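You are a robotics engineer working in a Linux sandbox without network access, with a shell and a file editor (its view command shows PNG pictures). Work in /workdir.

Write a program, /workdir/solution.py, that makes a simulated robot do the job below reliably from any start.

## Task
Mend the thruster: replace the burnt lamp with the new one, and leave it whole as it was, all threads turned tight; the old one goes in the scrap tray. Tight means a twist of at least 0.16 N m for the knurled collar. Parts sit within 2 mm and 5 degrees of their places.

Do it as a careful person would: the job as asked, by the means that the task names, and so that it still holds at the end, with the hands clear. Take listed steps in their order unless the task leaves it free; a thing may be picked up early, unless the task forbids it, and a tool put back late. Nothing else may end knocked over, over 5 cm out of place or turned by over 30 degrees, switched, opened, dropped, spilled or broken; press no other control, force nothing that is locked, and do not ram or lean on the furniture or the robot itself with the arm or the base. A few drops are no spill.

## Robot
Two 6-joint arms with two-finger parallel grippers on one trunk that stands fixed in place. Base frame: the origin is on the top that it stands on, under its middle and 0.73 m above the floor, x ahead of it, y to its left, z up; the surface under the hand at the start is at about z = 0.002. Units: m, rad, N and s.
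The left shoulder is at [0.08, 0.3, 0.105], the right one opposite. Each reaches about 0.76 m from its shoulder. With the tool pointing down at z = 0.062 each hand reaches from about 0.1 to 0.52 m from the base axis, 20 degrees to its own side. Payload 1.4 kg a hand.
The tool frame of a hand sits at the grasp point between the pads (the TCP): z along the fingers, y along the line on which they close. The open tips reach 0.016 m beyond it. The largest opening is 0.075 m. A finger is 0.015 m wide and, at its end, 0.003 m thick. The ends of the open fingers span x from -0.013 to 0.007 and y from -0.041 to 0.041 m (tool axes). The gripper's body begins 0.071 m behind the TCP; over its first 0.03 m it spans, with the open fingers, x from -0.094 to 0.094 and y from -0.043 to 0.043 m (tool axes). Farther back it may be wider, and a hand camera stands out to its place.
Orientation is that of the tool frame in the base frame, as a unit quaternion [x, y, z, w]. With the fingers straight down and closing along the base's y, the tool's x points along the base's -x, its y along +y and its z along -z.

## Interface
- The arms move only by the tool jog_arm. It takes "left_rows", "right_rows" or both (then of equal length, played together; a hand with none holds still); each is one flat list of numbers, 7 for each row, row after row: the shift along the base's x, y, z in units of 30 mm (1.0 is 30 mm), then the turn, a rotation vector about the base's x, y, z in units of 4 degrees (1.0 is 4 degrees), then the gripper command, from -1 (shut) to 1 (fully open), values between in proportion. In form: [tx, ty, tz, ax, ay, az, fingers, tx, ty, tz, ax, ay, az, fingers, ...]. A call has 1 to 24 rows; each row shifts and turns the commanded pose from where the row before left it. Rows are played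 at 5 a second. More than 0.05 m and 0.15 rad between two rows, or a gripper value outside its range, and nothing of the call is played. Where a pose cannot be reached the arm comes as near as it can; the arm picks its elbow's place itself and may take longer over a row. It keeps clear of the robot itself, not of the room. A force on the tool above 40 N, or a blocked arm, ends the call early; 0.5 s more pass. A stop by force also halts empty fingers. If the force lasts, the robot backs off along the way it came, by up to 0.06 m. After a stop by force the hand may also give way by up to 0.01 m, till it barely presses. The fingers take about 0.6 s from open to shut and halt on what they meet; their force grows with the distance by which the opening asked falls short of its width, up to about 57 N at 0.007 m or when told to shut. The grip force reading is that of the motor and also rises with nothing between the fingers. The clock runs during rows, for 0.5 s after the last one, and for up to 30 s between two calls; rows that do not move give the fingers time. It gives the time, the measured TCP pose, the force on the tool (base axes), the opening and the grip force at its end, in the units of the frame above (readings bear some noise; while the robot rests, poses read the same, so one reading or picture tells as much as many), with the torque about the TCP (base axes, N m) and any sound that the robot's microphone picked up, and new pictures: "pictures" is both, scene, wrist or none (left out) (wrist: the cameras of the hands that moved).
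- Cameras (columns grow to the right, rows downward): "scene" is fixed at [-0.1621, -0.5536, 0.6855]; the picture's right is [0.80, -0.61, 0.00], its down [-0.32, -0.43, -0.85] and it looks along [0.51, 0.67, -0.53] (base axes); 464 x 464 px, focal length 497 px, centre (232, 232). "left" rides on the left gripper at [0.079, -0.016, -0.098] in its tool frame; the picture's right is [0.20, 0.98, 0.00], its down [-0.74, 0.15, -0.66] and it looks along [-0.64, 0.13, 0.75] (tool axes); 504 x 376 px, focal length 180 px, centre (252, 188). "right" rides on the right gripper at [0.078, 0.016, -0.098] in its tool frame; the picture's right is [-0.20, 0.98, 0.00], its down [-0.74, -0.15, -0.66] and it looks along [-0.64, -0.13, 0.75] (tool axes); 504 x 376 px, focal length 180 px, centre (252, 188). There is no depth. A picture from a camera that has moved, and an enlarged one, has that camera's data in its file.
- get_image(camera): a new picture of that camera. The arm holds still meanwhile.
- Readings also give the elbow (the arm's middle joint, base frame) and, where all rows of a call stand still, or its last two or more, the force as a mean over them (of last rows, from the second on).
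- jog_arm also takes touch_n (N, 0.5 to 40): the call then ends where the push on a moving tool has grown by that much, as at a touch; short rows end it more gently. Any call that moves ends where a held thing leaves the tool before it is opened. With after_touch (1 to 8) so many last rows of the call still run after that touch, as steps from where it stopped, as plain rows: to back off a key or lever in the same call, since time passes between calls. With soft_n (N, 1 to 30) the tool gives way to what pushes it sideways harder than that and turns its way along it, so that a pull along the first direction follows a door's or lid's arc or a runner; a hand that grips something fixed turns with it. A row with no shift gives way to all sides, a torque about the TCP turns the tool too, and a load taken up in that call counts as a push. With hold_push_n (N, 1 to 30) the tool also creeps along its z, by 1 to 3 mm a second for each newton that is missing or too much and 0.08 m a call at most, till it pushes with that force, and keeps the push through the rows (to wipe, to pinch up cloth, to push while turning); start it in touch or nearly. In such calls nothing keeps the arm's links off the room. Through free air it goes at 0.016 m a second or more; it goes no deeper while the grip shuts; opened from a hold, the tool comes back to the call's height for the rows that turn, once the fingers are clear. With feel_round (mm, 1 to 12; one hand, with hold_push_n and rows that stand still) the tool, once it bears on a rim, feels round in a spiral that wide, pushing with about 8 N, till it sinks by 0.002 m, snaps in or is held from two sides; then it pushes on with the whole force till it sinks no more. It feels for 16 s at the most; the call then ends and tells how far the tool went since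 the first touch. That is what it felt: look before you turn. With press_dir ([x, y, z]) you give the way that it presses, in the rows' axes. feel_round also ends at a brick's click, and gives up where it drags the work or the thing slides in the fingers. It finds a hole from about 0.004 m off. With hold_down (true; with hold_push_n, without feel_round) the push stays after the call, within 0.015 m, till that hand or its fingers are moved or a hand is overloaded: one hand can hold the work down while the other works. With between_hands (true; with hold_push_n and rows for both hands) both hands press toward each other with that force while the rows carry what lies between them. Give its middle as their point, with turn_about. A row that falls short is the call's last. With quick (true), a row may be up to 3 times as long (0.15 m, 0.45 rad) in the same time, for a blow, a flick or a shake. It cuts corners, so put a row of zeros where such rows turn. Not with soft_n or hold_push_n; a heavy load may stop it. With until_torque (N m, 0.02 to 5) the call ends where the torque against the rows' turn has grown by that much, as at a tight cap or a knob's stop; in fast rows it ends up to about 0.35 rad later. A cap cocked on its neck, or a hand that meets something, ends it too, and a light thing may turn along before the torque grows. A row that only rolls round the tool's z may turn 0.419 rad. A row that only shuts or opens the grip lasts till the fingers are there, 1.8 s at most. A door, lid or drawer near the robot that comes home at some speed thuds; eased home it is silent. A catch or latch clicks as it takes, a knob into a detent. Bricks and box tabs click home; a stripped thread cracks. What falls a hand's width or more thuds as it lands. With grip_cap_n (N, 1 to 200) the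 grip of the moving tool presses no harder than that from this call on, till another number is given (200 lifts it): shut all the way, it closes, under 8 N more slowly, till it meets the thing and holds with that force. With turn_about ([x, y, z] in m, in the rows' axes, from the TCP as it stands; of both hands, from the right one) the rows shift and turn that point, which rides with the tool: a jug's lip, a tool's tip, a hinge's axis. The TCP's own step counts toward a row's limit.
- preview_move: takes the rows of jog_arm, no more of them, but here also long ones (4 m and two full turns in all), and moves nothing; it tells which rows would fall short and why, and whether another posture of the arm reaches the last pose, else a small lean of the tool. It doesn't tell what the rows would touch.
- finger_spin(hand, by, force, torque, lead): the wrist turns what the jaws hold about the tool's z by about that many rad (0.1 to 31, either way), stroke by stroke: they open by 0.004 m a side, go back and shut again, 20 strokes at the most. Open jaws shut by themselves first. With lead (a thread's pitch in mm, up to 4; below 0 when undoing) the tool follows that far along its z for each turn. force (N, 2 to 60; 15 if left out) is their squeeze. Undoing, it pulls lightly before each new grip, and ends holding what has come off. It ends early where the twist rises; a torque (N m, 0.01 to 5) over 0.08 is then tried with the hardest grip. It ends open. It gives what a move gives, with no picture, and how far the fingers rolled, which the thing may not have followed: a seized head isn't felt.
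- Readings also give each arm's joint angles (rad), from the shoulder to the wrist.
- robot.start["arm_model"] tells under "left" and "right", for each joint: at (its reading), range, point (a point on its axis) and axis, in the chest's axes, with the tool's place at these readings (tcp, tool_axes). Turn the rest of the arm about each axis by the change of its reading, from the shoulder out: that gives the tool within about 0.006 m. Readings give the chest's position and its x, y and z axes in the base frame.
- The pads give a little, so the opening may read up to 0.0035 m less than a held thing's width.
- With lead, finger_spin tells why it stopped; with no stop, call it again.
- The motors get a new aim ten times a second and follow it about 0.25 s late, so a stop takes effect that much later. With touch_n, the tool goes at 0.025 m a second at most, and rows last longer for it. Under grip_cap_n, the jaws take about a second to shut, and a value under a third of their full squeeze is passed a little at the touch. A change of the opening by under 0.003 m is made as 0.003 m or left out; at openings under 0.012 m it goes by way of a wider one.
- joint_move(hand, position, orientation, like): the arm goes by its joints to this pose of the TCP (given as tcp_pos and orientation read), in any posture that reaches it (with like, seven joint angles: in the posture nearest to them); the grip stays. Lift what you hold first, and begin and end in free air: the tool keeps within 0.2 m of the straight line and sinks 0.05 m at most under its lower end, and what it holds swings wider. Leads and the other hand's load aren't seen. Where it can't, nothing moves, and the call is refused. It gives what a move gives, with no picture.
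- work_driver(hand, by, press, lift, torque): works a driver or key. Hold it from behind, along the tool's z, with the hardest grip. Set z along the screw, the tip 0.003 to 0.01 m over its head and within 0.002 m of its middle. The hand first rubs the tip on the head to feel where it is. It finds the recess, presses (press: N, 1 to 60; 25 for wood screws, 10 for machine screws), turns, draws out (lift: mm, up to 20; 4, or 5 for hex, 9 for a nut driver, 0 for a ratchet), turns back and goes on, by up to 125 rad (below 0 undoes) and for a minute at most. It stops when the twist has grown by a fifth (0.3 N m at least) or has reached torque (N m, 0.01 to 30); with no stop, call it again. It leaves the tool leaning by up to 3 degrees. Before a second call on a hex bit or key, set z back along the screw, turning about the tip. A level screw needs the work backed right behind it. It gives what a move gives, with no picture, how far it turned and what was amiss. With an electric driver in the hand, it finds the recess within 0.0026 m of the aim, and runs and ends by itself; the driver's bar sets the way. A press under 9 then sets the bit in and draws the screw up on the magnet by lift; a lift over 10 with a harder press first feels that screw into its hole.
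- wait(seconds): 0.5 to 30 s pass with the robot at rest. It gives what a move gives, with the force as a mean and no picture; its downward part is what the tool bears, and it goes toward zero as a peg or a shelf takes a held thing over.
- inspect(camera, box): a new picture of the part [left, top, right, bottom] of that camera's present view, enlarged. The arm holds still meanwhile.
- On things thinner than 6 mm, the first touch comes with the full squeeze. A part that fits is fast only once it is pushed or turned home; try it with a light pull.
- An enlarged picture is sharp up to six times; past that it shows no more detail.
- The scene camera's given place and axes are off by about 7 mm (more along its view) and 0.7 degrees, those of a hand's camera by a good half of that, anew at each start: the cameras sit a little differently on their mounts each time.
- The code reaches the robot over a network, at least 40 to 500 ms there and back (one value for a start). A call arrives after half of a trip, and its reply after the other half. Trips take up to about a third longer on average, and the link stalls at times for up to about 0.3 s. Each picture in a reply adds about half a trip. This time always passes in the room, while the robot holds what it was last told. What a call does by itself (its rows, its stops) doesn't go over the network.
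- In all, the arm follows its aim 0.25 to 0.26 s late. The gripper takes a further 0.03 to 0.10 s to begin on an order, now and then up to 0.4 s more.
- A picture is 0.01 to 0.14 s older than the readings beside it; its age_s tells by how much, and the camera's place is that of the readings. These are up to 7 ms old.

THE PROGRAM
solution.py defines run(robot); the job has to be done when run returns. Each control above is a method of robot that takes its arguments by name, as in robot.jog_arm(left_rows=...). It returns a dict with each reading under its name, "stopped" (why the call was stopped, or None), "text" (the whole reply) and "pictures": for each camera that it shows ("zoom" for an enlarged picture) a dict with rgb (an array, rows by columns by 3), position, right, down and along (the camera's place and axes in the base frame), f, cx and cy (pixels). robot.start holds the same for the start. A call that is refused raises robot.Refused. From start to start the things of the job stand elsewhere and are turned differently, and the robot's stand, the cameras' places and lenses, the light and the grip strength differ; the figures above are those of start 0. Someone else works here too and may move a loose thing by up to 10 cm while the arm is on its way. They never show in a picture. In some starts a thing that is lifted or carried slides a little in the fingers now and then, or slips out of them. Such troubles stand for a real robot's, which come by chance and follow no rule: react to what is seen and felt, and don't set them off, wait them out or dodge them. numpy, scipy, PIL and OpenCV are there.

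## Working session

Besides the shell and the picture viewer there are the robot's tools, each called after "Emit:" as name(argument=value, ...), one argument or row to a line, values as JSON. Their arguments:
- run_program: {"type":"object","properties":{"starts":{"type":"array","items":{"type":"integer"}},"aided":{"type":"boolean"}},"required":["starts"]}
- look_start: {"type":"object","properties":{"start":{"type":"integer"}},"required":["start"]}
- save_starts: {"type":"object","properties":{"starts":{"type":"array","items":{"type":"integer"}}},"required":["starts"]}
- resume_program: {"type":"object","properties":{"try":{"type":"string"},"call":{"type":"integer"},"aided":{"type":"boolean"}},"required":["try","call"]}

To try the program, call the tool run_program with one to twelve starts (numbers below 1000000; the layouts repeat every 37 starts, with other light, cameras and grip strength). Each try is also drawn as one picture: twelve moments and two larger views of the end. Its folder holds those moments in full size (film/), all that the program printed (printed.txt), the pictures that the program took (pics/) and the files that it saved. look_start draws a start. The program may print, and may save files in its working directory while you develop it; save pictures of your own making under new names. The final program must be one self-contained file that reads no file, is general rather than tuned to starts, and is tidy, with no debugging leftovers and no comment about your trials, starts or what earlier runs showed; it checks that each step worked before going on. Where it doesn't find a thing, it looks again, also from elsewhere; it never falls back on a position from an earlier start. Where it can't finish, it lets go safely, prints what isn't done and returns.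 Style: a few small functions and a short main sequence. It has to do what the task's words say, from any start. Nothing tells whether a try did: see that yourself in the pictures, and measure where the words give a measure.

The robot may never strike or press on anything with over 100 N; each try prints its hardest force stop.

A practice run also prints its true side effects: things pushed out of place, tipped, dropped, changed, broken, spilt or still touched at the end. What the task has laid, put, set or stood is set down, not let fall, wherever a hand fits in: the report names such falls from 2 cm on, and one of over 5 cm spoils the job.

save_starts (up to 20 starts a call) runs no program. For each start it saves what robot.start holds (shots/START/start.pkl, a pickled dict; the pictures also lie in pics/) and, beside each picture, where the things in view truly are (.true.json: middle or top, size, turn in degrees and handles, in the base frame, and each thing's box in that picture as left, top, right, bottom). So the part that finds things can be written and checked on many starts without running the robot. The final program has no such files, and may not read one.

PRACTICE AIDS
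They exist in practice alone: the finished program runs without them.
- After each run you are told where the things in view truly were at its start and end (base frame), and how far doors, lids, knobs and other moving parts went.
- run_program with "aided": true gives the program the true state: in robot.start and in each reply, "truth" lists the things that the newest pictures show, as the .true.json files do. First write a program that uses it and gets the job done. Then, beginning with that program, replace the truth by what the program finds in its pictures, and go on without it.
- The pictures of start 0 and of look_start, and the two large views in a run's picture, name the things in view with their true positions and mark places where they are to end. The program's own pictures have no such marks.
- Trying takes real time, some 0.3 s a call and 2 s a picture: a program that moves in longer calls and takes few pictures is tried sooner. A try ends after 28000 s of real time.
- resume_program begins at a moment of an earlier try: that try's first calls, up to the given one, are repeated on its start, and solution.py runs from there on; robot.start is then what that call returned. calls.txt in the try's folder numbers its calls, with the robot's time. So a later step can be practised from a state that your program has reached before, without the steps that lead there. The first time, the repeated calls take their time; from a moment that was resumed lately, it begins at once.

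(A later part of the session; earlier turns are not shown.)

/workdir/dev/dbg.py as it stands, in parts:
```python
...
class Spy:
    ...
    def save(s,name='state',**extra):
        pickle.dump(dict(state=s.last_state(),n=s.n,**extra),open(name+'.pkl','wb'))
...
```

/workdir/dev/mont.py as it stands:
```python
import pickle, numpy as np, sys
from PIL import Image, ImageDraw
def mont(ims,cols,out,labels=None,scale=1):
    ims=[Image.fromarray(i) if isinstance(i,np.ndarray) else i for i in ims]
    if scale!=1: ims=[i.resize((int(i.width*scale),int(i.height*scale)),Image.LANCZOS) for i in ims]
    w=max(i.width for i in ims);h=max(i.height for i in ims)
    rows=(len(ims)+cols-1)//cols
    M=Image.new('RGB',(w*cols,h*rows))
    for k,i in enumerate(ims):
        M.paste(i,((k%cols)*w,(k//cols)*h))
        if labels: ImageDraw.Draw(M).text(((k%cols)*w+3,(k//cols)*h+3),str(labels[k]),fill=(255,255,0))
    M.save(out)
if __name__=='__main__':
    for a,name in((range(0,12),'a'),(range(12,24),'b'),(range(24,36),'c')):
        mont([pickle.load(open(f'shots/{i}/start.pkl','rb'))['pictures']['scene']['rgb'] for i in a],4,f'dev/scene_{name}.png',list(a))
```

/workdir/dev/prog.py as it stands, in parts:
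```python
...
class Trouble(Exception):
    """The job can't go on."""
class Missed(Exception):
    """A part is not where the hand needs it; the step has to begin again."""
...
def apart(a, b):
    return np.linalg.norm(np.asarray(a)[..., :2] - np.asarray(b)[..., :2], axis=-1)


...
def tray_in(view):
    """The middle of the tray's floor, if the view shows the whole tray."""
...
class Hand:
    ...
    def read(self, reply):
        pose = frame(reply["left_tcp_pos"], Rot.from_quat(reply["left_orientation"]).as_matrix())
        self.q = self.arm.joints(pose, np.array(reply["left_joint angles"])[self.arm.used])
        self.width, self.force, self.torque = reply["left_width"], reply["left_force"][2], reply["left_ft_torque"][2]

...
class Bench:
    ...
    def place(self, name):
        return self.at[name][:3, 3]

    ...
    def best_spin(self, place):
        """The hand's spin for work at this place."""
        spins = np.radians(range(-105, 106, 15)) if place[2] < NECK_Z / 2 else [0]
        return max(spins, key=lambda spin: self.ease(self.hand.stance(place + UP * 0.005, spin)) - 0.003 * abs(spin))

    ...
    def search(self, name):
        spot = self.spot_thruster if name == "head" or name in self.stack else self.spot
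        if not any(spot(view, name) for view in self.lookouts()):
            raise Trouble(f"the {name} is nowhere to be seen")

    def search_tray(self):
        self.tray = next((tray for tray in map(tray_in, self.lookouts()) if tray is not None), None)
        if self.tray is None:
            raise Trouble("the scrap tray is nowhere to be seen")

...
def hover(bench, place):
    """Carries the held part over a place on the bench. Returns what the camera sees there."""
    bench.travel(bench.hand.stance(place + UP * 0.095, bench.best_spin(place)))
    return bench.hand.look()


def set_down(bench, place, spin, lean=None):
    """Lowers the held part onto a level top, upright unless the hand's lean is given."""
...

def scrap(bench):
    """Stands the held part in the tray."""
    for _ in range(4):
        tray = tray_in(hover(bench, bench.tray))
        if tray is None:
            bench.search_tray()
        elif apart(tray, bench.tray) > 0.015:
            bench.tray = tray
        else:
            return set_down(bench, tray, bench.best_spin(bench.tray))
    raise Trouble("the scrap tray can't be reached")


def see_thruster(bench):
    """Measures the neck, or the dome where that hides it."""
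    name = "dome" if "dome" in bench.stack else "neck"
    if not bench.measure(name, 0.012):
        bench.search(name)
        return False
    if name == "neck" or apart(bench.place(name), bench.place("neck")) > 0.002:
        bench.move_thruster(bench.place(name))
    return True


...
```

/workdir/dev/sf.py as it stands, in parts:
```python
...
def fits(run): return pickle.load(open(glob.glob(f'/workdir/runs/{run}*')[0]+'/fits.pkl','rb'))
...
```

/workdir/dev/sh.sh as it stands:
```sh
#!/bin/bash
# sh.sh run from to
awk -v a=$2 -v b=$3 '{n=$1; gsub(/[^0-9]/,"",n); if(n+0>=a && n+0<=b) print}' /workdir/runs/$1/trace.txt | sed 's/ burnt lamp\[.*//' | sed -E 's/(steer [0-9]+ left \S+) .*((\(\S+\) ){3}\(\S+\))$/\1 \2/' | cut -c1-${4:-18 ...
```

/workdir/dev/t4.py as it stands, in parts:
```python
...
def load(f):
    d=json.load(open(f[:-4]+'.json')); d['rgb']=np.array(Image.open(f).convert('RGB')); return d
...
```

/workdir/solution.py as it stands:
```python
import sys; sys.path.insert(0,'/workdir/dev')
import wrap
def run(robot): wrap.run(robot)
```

```bash
cd /workdir; python3 dev/tr.py 041 | cut -c1-300
```

```text
== 041_start26
[351]    steer 14 left 3.7 (-0 .6,5.5|0) (1.0,0.6,3.8|5) (0.7,-0.1,3.7|3) (0.8,-0.1,3.6|5) (0.8,0.1,3.7|6)
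[695]    nip True idle 0.03 .. 0.06 0.12 0.17 0.25 0.27 0.25 0.32 0.39 0.53 body[0.385, 0.102, 0.058]y-23t0 collar[0.385, 0.102, 0.114]y34t0
[700] END real 564s elbow 0.323 corner [[ 162. -106.]
   lowest {'head': 0.66, 'new lamp': 0.58, 'collar': 0.67, 'dome': 0.66, 'cage': 0.59, 'burnt lamp': 0.62, 'neck': 0.67}
   
== 041_start27
[7]    fit new lamp [ 514.7 -145.5    2. ] d[-3.3  2.5  0. ]  sc0.34
[7]    fit new lamp [ 527.1 -160.3   -0.2] x26 tilt83@130 sc0.37
[13]    fit new lamp [281.5 239.2  -0.2] x26 tilt175@-180 sc0.38
[18]    fit new lamp [330.7 240.1   3.4] x26 tilt90@12 sc0.35
[725]    nip True idle 0.04 .. 0.09 0.14 0.16 0.25 0.27 0.28 0.26 0.53 0.66 body[0.37, 0.12, 0.058]y-91t0 collar[0.37, 0.12, 0.114]y-32t0
[730] END real 633s elbow 0.33 corner [[ 162. -106.]
   lowest {'head': 0.63, 'new lamp': 0.53, 'collar': 0.7, 'dome': 0.67, 'cage': 0.49, 'burnt lamp': 0.57, 'neck': 0.67}
   
== 041_start28
   slid? 21.3 [388]    fit cage [364.4  56.5 127.6] x35 tilt2@-78 sc0.52 hold[-1.8  1.  22.9][-16.2  -0.2]
[417]    steer 10 left 9.0 (0. ,9.2|2) (0.2,-0.9,8.9|5) (0.0,-1.1,9.4|3) (0.3,-1.0,9.4|4) (0.6,-0.5,9.0|3)
[730]    nip True idle 0.04 .. 0.07 0.1 0.2 0.15 0.26 0.22 0.27 0.53 0.76 body[0.358, 0.059, 0.058]y-47t0 collar[0.358, 0.059, 0.114]y-107t0
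[735] END real 661s elbow 0.32 corner [[ 162. -106.]
   lowest {'head': 0.65, 'new lamp': 0.6, 'collar': 0.69, 'dome': 0.64, 'cage': 0.52, 'burnt lamp': 0.61, 'neck': 0.63}
   Once more: the new lamp has moved.

== 041_start29
[670]    nip True idle 0.04 .. 0.04 0.13 0.16 0.23 0.26 0.26 0.32 0.4 0.49 body[0.27, 0.098, 0.058]y-64t0 collar[0.27, 0.098, 0.114]y-13t0
[675] END real 594s elbow 0.324 corner [[112. -96.]
   lowest {'head': 0.67, 'new lamp': 0.61, 'collar': 0.67, 'dome': 0.66, 'cage': 0.53, 'burnt lamp': 0.54, 'neck': 0.66}
   
== 041_start31
[711]    nip True idle 0.06 .. 0.05 0.11 0.15 0.21 0.26 0.31 0.32 0.45 0.43 body[0.358, 0.12, 0.058]y-40t0 collar[0.358, 0.12, 0.114]y12t0
[716] END real 643s elbow 0.326 corner [[162. -96.]
   lowest {'head': 0.59, 'new lamp': 0.52, 'collar': 0.6, 'dome': 0.61, 'cage': 0.52, 'burnt lamp': 0.52, 'neck': 0.6}
   
== 041_start32
[699]    nip True idle 0.04 .. 0.03 0.14 0.22 0.25 0.25 0.33 0.23 0.53 0.53 body[0.277, 0.11, 0.058]y-51t0 collar[0.277, 0.11, 0.114]y3t0
[704] END real 632s elbow 0.319 corner [[ 112. -106.]
   lowest {'head': 0.61, 'new lamp': 0.6, 'collar': 0.68, 'dome': 0.68, 'cage': 0.51, 'burnt lamp': 0.53, 'neck': 0.62}
   
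== 041_start34
[285]    fit new lamp [260.6 279.7  20.7] x26 tilt88@90 sc0.37
   slid? 26.4 [320]    fit new lamp [314.1 182.3 134.8] d[ 0.2 -0.  -2. ] tilt1@-2 sc0.56 hold[ 3.5  0.6 28.4][-15.   -0.1]
[389]   !! jog_arm: stopped in row 4 (left hand): the held thing left the tool; the commanded pose is now the measured one heard: thud stopped in row 4 (left hand): the held thing left the tool; the c
[728]    nip True idle 0.04 .. 0.11 0.18 0.16 0.24 0.32 0.31 0.37 0.21 0.47 body[0.328, 0.189, 0.058]y-85t0 collar[0.328, 0.189, 0.114]y-36t0
[733] END real 651s elbow 0.3619 corner [[102. -56.]
   lowest {'head': 0.4, 'new lamp': 0.56, 'collar': 0.61, 'dome': 0.53, 'cage': 0.47, 'burnt lamp': 0.48, 'neck': 0.53}
   Once more: the new lamp has moved.
Once more: the cage slipped out of the fingers.

== 041_start35
[361]   !! jog_arm:  left hand out of reach, approached as far as the arm can: row 1 (row 1: the arm can't take that pose from this posture; short by 0.0 m and 0.052 rad) w 0.0318
[692]    nip True idle 0.04 .. 0.13 0.16 0.22 0.26 0.26 0.35 0.36 0.6 0.55 body[0.374, 0.092, 0.058]y-80t0 collar[0.374, 0.092, 0.114]y-30t0
[697] END real 548s elbow 0.3251 corner [[ 162. -106.]
   lowest {'head': 0.6, 'new lamp': 0.53, 'collar': 0.68, 'dome': 0.64, 'cage': 0.52, 'burnt lamp': 0.58, 'neck': 0.62}
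   
== 041_start54
[671]    nip True idle 0.04 .. 0.08 0.14 0.17 0.22 0.23 0.22 0.25 0.48 0.46 body[0.218, 0.168, 0.058]y-104t0 collar[0.218, 0.168, 0.114]y-48t0
[676] END real 598s elbow 0.351 corner [[ 68.  -6.]
   lowest {'head': 0.64, 'new lamp': 0.55, 'collar': 0.68, 'dome': 0.66, 'cage': 0.52, 'burnt lamp': 0.59, 'neck': 0.6}
   Once more: the cage has moved.

== 041_start70
[7]    fit new lamp [222.  393.5  46.1] x26 tilt108@84 sc0.35
[659]    nip True idle 0.03 .. 0.1 0.11 0.18 0.19 0.27 0.25 0.31 0.46 0.5 body[0.279, 0.151, 0.058]y-72t0 collar[0.279, 0.151, 0.114]y-132t0
[664] END real 593s elbow 0.3471 corner [[ 64.  -8.]
   lowest {'head': 0.59, 'new lamp': 0.57, 'collar': 0.68, 'dome': 0.68, 'cage': 0.53, 'burnt lamp': 0.58, 'neck': 0.57}
   
```

```bash
cd /workdir; for s in 26 27 28 29 31 32 34 35 54 70; do echo == $s; grep -E "(shut_on|let_go) (cage|new lamp)" runs/041_start$s/trace.txt | sed 's/burnt lamp\[[^]]*\]\S*//; s/ T\S* / /' | cut -c1-110; done; cat dev/sf.py
```

```text
== 26
[215]   shut_on cage w0.0292 vane cage[0.386, 0.102, 0.125]y-17t1
[242]   let_go cage w0.0421 vane cage[0.428, 0.303, 0.013]y15t0
[307]   shut_on new lamp w0.0188 lamp[0.254, 0.066, 0.012]y140t1
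[352]   let_go new lamp w0.0318 lamp[0.385, 0.101, 0.115]y158t0
[379]   shut_on cage w0.0289 vane cage[0.429, 0.304, 0.013]y15t0
[426]   let_go cage w0.0419 vane cage[0.384, 0.101, 0.125]y-18t0
== 27
[232]   shut_on cage w0.0293 vane cage[0.369, 0.119, 0.125]y-84t0
[260]   let_go cage w0.0422 vane cage[0.418, 0.324, 0.013]y-50t0
[324]   shut_on new lamp w0.0188 lamp[0.479, 0.06, 0.012]y161t0
[380]   let_go new lamp w0.0317 lamp[0.37, 0.119, 0.115]y146t0
[398]   shut_on cage w0.0291 vane cage[0.418, 0.325, 0.013]y-50t1
[455]   let_go cage w0.0422 vane cage[0.37, 0.119, 0.125]y-84t0
== 28
[203]   shut_on cage w0.0291 vane cage[0.357, 0.057, 0.125]y-48t0
[229]   let_go cage w0.0421 vane cage[0.42, 0.253, 0.013]y-17t0
[309]   shut_on new lamp w0.0188 lamp[0.258, -0.03, 0.012]y104t0
[354]   let_go new lamp w0.0318 lamp[0.358, 0.058, 0.115]y124t0
[372]   shut_on cage w0.0292 vane cage[0.421, 0.254, 0.013]y-17t0
[456]   let_go cage w0.0423 vane cage[0.357, 0.058, 0.125]y-49t0
== 29
[210]   shut_on cage w0.0292 vane cage[0.27, 0.096, 0.125]y-71t0
[237]   let_go cage w0.0424 vane cage[0.211, 0.003, 0.013]y-75t0
[299]   shut_on new lamp w0.0188 lamp[0.364, 0.199, 0.012]y103t1
[349]   let_go new lamp w0.0316 lamp[0.27, 0.096, 0.115]y79t0
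[369]   shut_on cage w0.0292 vane cage[0.212, 0.004, 0.013]y-75t0
[412]   let_go cage w0.0424 vane cage[0.269, 0.096, 0.125]y-71t0
== 31
[208]   shut_on cage w0.0293 vane cage[0.358, 0.116, 0.125]y-38t0
[236]   let_go cage w0.042 vane cage[0.481, 0.192, 0.013]y-21t0
[296]   shut_on new lamp w0.0189 lamp[0.388, 0.223, 0.012]y164t1 
[355]   let_go new lamp w0.0319 lamp[0.359, 0.117, 0.115]y145t0
[382]   shut_on cage w0.0293 vane cage[0.481, 0.194, 0.013]y-22t0
[425]   let_go cage w0.0422 vane cage[0.36, 0.117, 0.125]y-39t0
== 32
[206]   shut_on cage w0.0289 vane cage[0.276, 0.11, 0.125]y-50t0
[232]   let_go cage w0.0422 vane cage[0.22, 0.003, 0.013]y-70t0
[304]   shut_on new lamp w0.0187 lamp[0.442, 0.235, 0.012]y176t0
[350]   let_go new lamp w0.032 lamp[0.277, 0.109, 0.115]y-141t0
[372]   shut_on cage w0.0289 vane cage[0.218, 0.002, 0.013]y-71t0
[407]   let_go cage w0.0422 vane cage[0.276, 0.11, 0.125]y-50t0
== 34
[197]   shut_on cage w0.0291 vane cage[0.327, 0.19, 0.125]y-75t0
[225]   let_go cage w0.0421 vane cage[0.32, 0.053, 0.013]y-96t0
[305]   shut_on new lamp w0.0187 lamp[0.187, 0.156, 0.012]y164t0
[354]   let_go new lamp w0.0317 lamp[0.328, 0.189, 0.115]y-124t0
[376]   shut_on cage w0.0291 vane cage[0.32, 0.053, 0.013]y-96t0
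[414]   shut_on cage w0.029 vane cage[0.382, 0.02, 0.013]y-103t0
[456]   let_go cage w0.042 vane cage[0.328, 0.189, 0.125]y-100t0
== 35
[227]   shut_on cage w0.0292 vane cage[0.374, 0.089, 0.126]y-75t1
[252]   let_go cage w0.0422 vane cage[0.269, 0.173, 0.013]y-73t0
[318]   shut_on new lamp w0.0188 lamp[0.395, -0.03, 0.013]y42t0
[361]   let_go new lamp w0.0318 lamp[0.374, 0.09, 0.115]y22t0
[380]   shut_on cage w0.0292 vane cage[0.268, 0.173, 0.013]y-73t0
[430]   let_go cage w0.0422 vane cage[0.374, 0.091, 0.125]y-75t0
== 54
[198]   shut_on cage w0.0291 vane cage[0.219, 0.166, 0.125]y-78t0
[227]   let_go cage w0.0423 vane cage[0.378, 0.214, 0.013]y-66t0
[293]   shut_on new lamp w0.0188 lamp[0.385, 0.306, 0.012]y-104t1
[333]   let_go new lamp w0.0316 lamp[0.219, 0.165, 0.115]y-146t0
[365]   shut_on cage w0.0291 vane cage[0.35, 0.309, 0.013]y-59t1
[414]   let_go cage w0.042 vane cage[0.218, 0.165, 0.125]y-179t0
== 70
[201]   shut_on cage w0.0292 vane cage[0.281, 0.15, 0.125]y-72t1
[228]   let_go cage w0.0423 vane cage[0.369, 0.342, 0.013]y-30t0
[292]   shut_on new lamp w0.019 lamp[0.144, 0.103, 0.012]y-100t0
[340]   let_go new lamp w0.0318 lamp[0.28, 0.149, 0.115]y-67t0
[361]   shut_on cage w0.0291 vane cage[0.369, 0.341, 0.013]y-30t0
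[404]   let_go cage w0.0422 vane cage[0.279, 0.149, 0.125]y-72t0
"""show fits: sf.py run 'expr on f' [cols scale] - overlays of logged fits"""
import sys,glob,pickle,numpy as np,cv2; sys.path.insert(0,'/workdir/dev')
import prog as P
from mont import *
def draw(f,T=None):
    v=f['view']; im=cv2.resize(np.ascontiguousarray(v.rgb),None,fx=2,fy=2,interpolation=cv2.INTER_CUBIC)
    _,uv,_=P.trace(v,P.PARTS[f['name']].profile,f['T'] if T is None else T,f['others'])
    for u in uv: cv2.circle(im,tuple(np.round(u*2+0.5).astype(int)),1,(0,255,0),-1)
    return Image.fromarray(im)
def fits(run): return pickle.load(open(glob.glob(f'/workdir/runs/{run}*')[0]+'/fits.pkl','rb'))
if __name__=='__main__':
    L=[f for f in fits(sys.argv[1]) if eval(sys.argv[2],dict(f))][:12]
    mont([draw(f) for f in L],int(sys.argv[3]) if len(sys.argv)>3 else 3,'/workdir/dev/m.png',[f"{f['n']} {f['name']} {f['sc']:.2f}" for f in L],float(sys.argv[4]) if len(sys.argv)>4 else 0.6)
```

```bash
cd /workdir; python3 - <<'E'
import sys,pickle,numpy as np,cv2
sys.path.insert(0,'dev')
import prog as P
from PIL import Image
ims=[]
for run in ('041_start27','041_start29'):
    L=pickle.load(open(f'runs/{run}/fits.pkl','rb'))
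    c=[f for f in L if f['name']=='cage' and not f['held']]
    n=[f for f in L if f['name']=='neck']
    for f in (c[0],c[3],n[0]): ims.append(f['view'].rgb)
rows=[np.hstack([cv2.resize(i,(504,376)) for i in ims[k:k+3]]) for k in (0,3)]
Image.fromarray(np.vstack(rows)).save('dev/m.png')
E
python3 -c "
import json,glob
for f in sorted(glob.glob('/workdir/shots/0/pics/*left*.true.json')): print(json.dumps(json.load(open(f)))[:1800])"
```

```text
{"time_s": 0.0, "things": [{"name": "thruster body", "centre": [0.353, 0.081, 0.058], "size": [0.12, 0.09, 0.112], "yaw": -97.0, "tilt": 0, "foot_top_z": [0.002, 0.114], "box": [0, 0, 103, 94]}, {"name": "lamp", "centre": [0.339, -0.018, 0.012], "size": [0.02, 0.02, 0.019], "yaw": 142.0, "tilt": 0, "foot_top_z": [0.002, 0.021]}, {"name": "thruster dome", "centre": [0.353, 0.081, 0.132], "size": [0.042, 0.042, 0.035], "yaw": -97.0, "tilt": 0, "foot_top_z": [0.114, 0.149]}, {"name": "knurled collar", "centre": [0.353, 0.081, 0.114], "size": [0.055, 0.055, 0.016], "yaw": -97.0, "tilt": 0, "foot_top_z": [0.106, 0.122]}, {"name": "scrap", "top": [0.3, 0.283, 0.006], "size": [0.094, 0.074], "yaw": -90.0}, {"name": "landing leg", "centre": [0.441, -0.263, 0.044], "size": [0.06, 0.02, 0.083], "yaw": 180.0, "tilt": 0, "foot_top_z": [0.002, 0.086]}, {"name": "landing leg", "centre": [0.441, -0.219, 0.044], "size": [0.06, 0.02, 0.083], "yaw": -180.0, "tilt": 0, "foot_top_z": [0.002, 0.086]}, {"name": "white fuel tank", "centre": [0.34, -0.262, 0.024], "size": [0.021, 0.021, 0.044], "yaw": -90.0, "tilt": 0, "foot_top_z": [0.002, 0.047]}, {"name": "orange fuel tank", "centre": [0.34, -0.202, 0.024], "size": [0.021, 0.021, 0.044], "yaw": -90.0, "tilt": 0, "foot_top_z": [0.002, 0.047]}, {"name": "scrap tray", "centre": [0.3, 0.283, 0.013], "size":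 [0.1, 0.08, 0.022], "yaw": -90.0, "tilt": 0, "foot_top_z": [0.002, 0.024], "box": [186, 0, 329, 61]}, {"name": "landing leg", "centre": [0.441, -0.175, 0.044], "size": [0.06, 0.02, 0.083], "yaw": -180.0, "tilt": 0, "foot_top_z": [0.002, 0.086]}, {"name": "moon base", "centre": [0.37, -0.412, 0.037], "size": [0.19, 0.17, 0.069], "yaw": -90.0, "tilt": 0, "foot_top_z": [0.002, 0.071]}, {"name": "orange fuel tank", "centre": [0.27, -0.262, 0.024
```

View /workdir/dev/m.png

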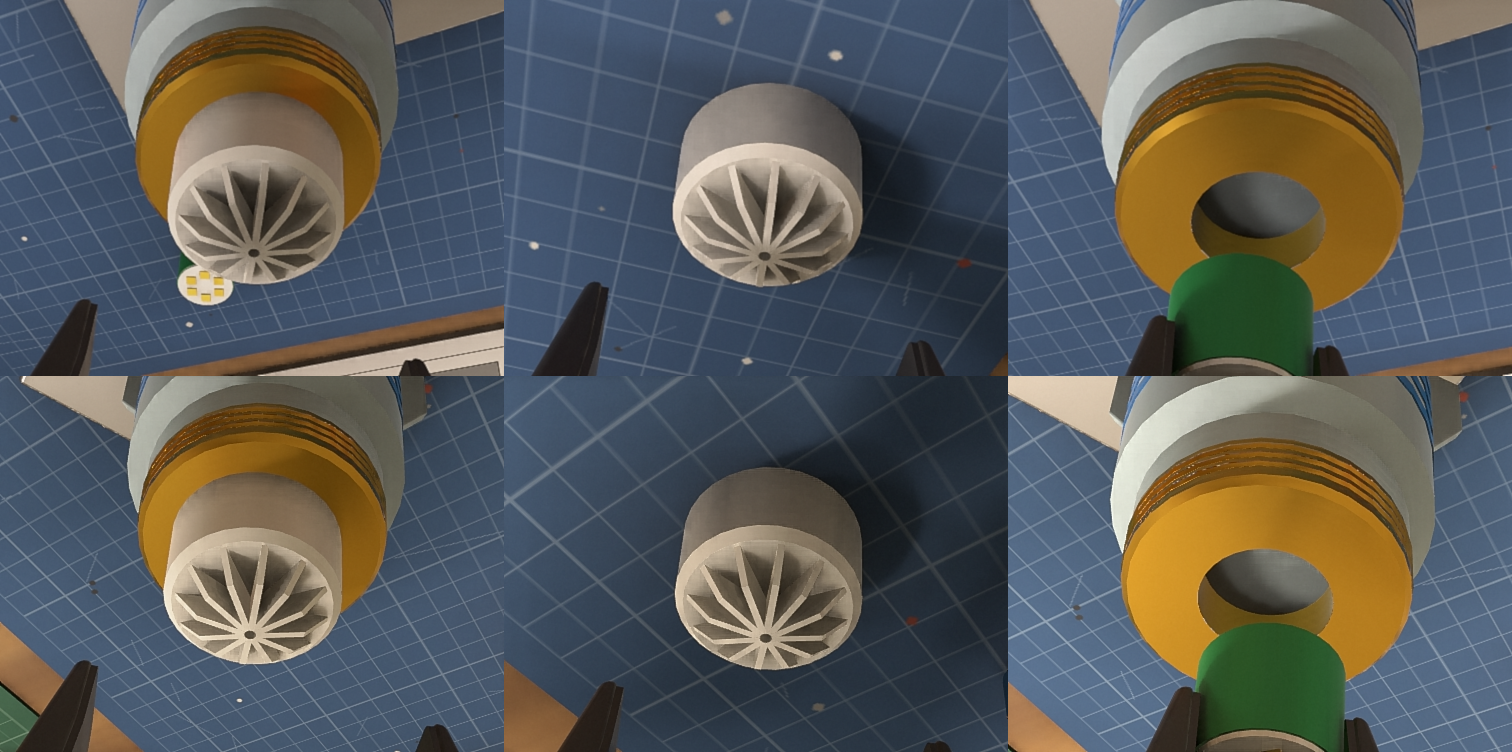

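```bash
cd /workdir; grep -n "fit head" runs/041_start34/trace.txt | cut -c1-200; grep -A32 "shut_on cage w0.0291 vane cage\[0.32, 0.053" runs/041_start34/trace.txt | cut -c1-220; python3 dev/sf.py 041_start34 'name=="head"' 3 0.6
```

```text
3:[5]    fit head [320.8 185.3 106.5] d[ 8.8 -2.7  0. ]  sc0.40 
```

View /workdir/dev/m.png

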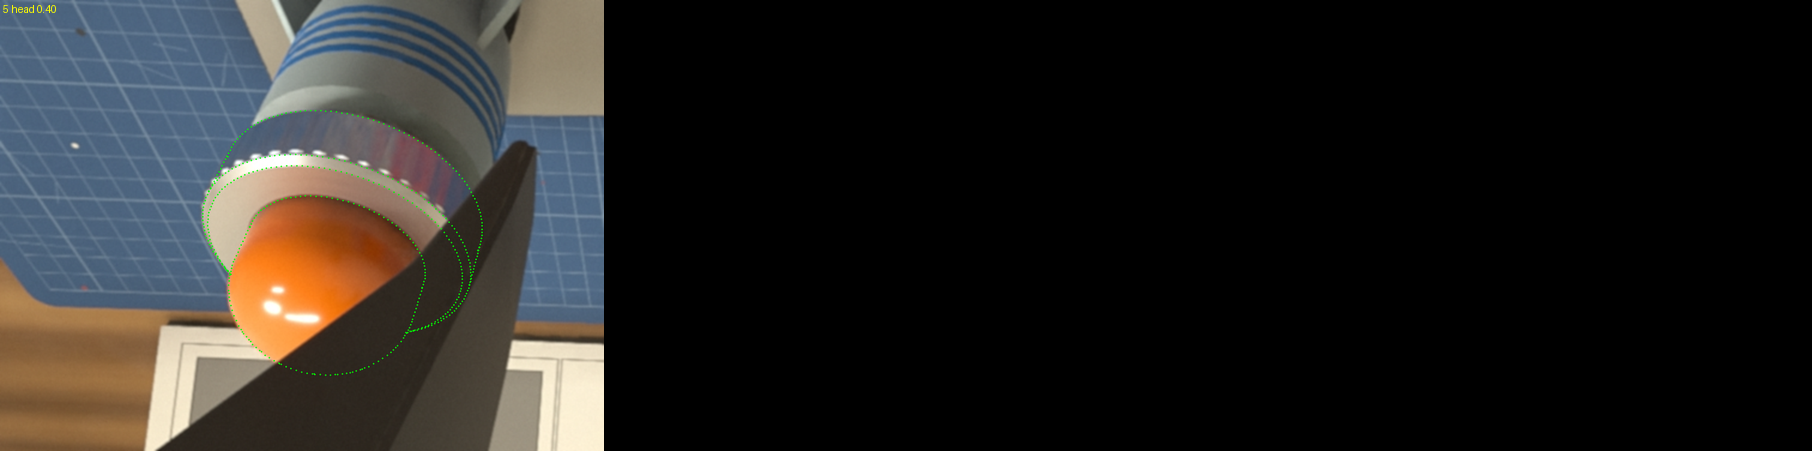

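```bash
cd /workdir; dev/sh.sh 041_start34 376 414 200; python3 - <<'E'
s=open('dev/prog.py').read()
i=s.index('def scrap(bench)'); j=s.index('def see_thruster')
s=s[:i]+'''def hover_over_tray(bench):
    for _ in range(4):
        tray = tray_in(hover(bench, bench.tray))
        if tray is None:
            bench.search_tray()
            continue
        shift, bench.tray = apart(tray, bench.tray), tray
        if shift < 0.015:
            return
    raise Trouble("the scrap tray can't be reached")


def scrap(bench):
    """Stands the held part in the tray and checks that it is there."""
    name = bench.held
    hover_over_tray(bench)
    set_down(bench, bench.tray, bench.best_spin(bench.tray))
    if name not in bench.at:
        bench.search(name)
    if apart(bench.place(name), bench.tray) > 0.04:
        raise Missed(f"the {name} is not in the tray")


'''+s[j:]
open('dev/prog.py','w').write(s)
E
```

```text
[376]   shut_on cage w0.0291 T0.0 vane cage[0.32, 0.053, 0.013]y-96t0
[386]    steer 10 left -1.4 (0.0,-0.3,-5.0|-1) (0.5,0.3,-1.6|-1) (0.2,-0.4,-0.4|-0) (-0.5,0.3,1.4|-0)
[387]    fit cage [309.9  50.7  38.4] d[ 0.1 -0.3 -0. ] tilt1@-21 sc0.57 hold[ 0.6  0.5 21.2][-15.    0.2]
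[389]   !! jog_arm: stopped in row 4 (left hand): the held thing left the tool; the commanded pose is now the measured one heard: thud stopped in row 4 (left hand): the held thing left the tool; the c
[392]    look True [-4.1 -7.   0.5] [-0.9 -0.3 -0.1] bias [ 2.8 -0.5  0.5  2.1  2.7 -1.2]
[393]    fit cage [372.7  17.4   2. ] d[-1.3  3.4  0. ]  sc0.81 
[393]    spin 15 at [372.7  17.4   2. ] ease 25.0
[398]    look True [ 8.3  6.2 -4. ] [1.1 0.2 0.2] bias [ 1.7  0.8 -0.6  2.6  3.1 -2.4]
[399]    fit cage [372.7  17.4   2.2] d[-0.1 -0.1  0.2] tilt0@-140 sc0.94 
[402]    fit cage [372.4  17.5   2.5] d[-0.3  0.1  0.3] tilt0@-103 sc0.87 
[405]    fit cage [372.7  17.4   2.1] d[ 0.3 -0.1 -0.4] tilt0@-24 sc0.82 
[413]    settle 8 [-0.3 -0.8  7.1] (0.9,-1.1,3.8|0) (-0.6,-0.5,1.1|2) (-0.9,0.9,-1.5|-0) (-1.0,-0.2,-0.7|-2) (-0.1,0.8,-1.0|0) (-0.5,-0.5,0.7|0) (1.5,-1.2,0.8|-1) (-0.2,0.1,-0.9|0) [-0.2 -0.   0. ]
[414]   shut_on cage w0.029 T-0.01 vane cage[0.382, 0.02, 0.013]y-103t0
```

```bash
cd /workdir; cp dev/prog.py solution.py; cp dev/prog.py dev/prog_042.py; awk 'length>120' solution.py; python3 -m pyflakes solution.py 2>&1 | head; grep -n "truth\|open(\|import" solution.py
```

```text
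python3.13: No module named pyflakes
7:from collections import namedtuple
8:from operator import itemgetter
10:import cv2
11:import numpy as np
12:from scipy.optimize import least_squares
13:from scipy.spatial.transform import Rotation as Rot
```

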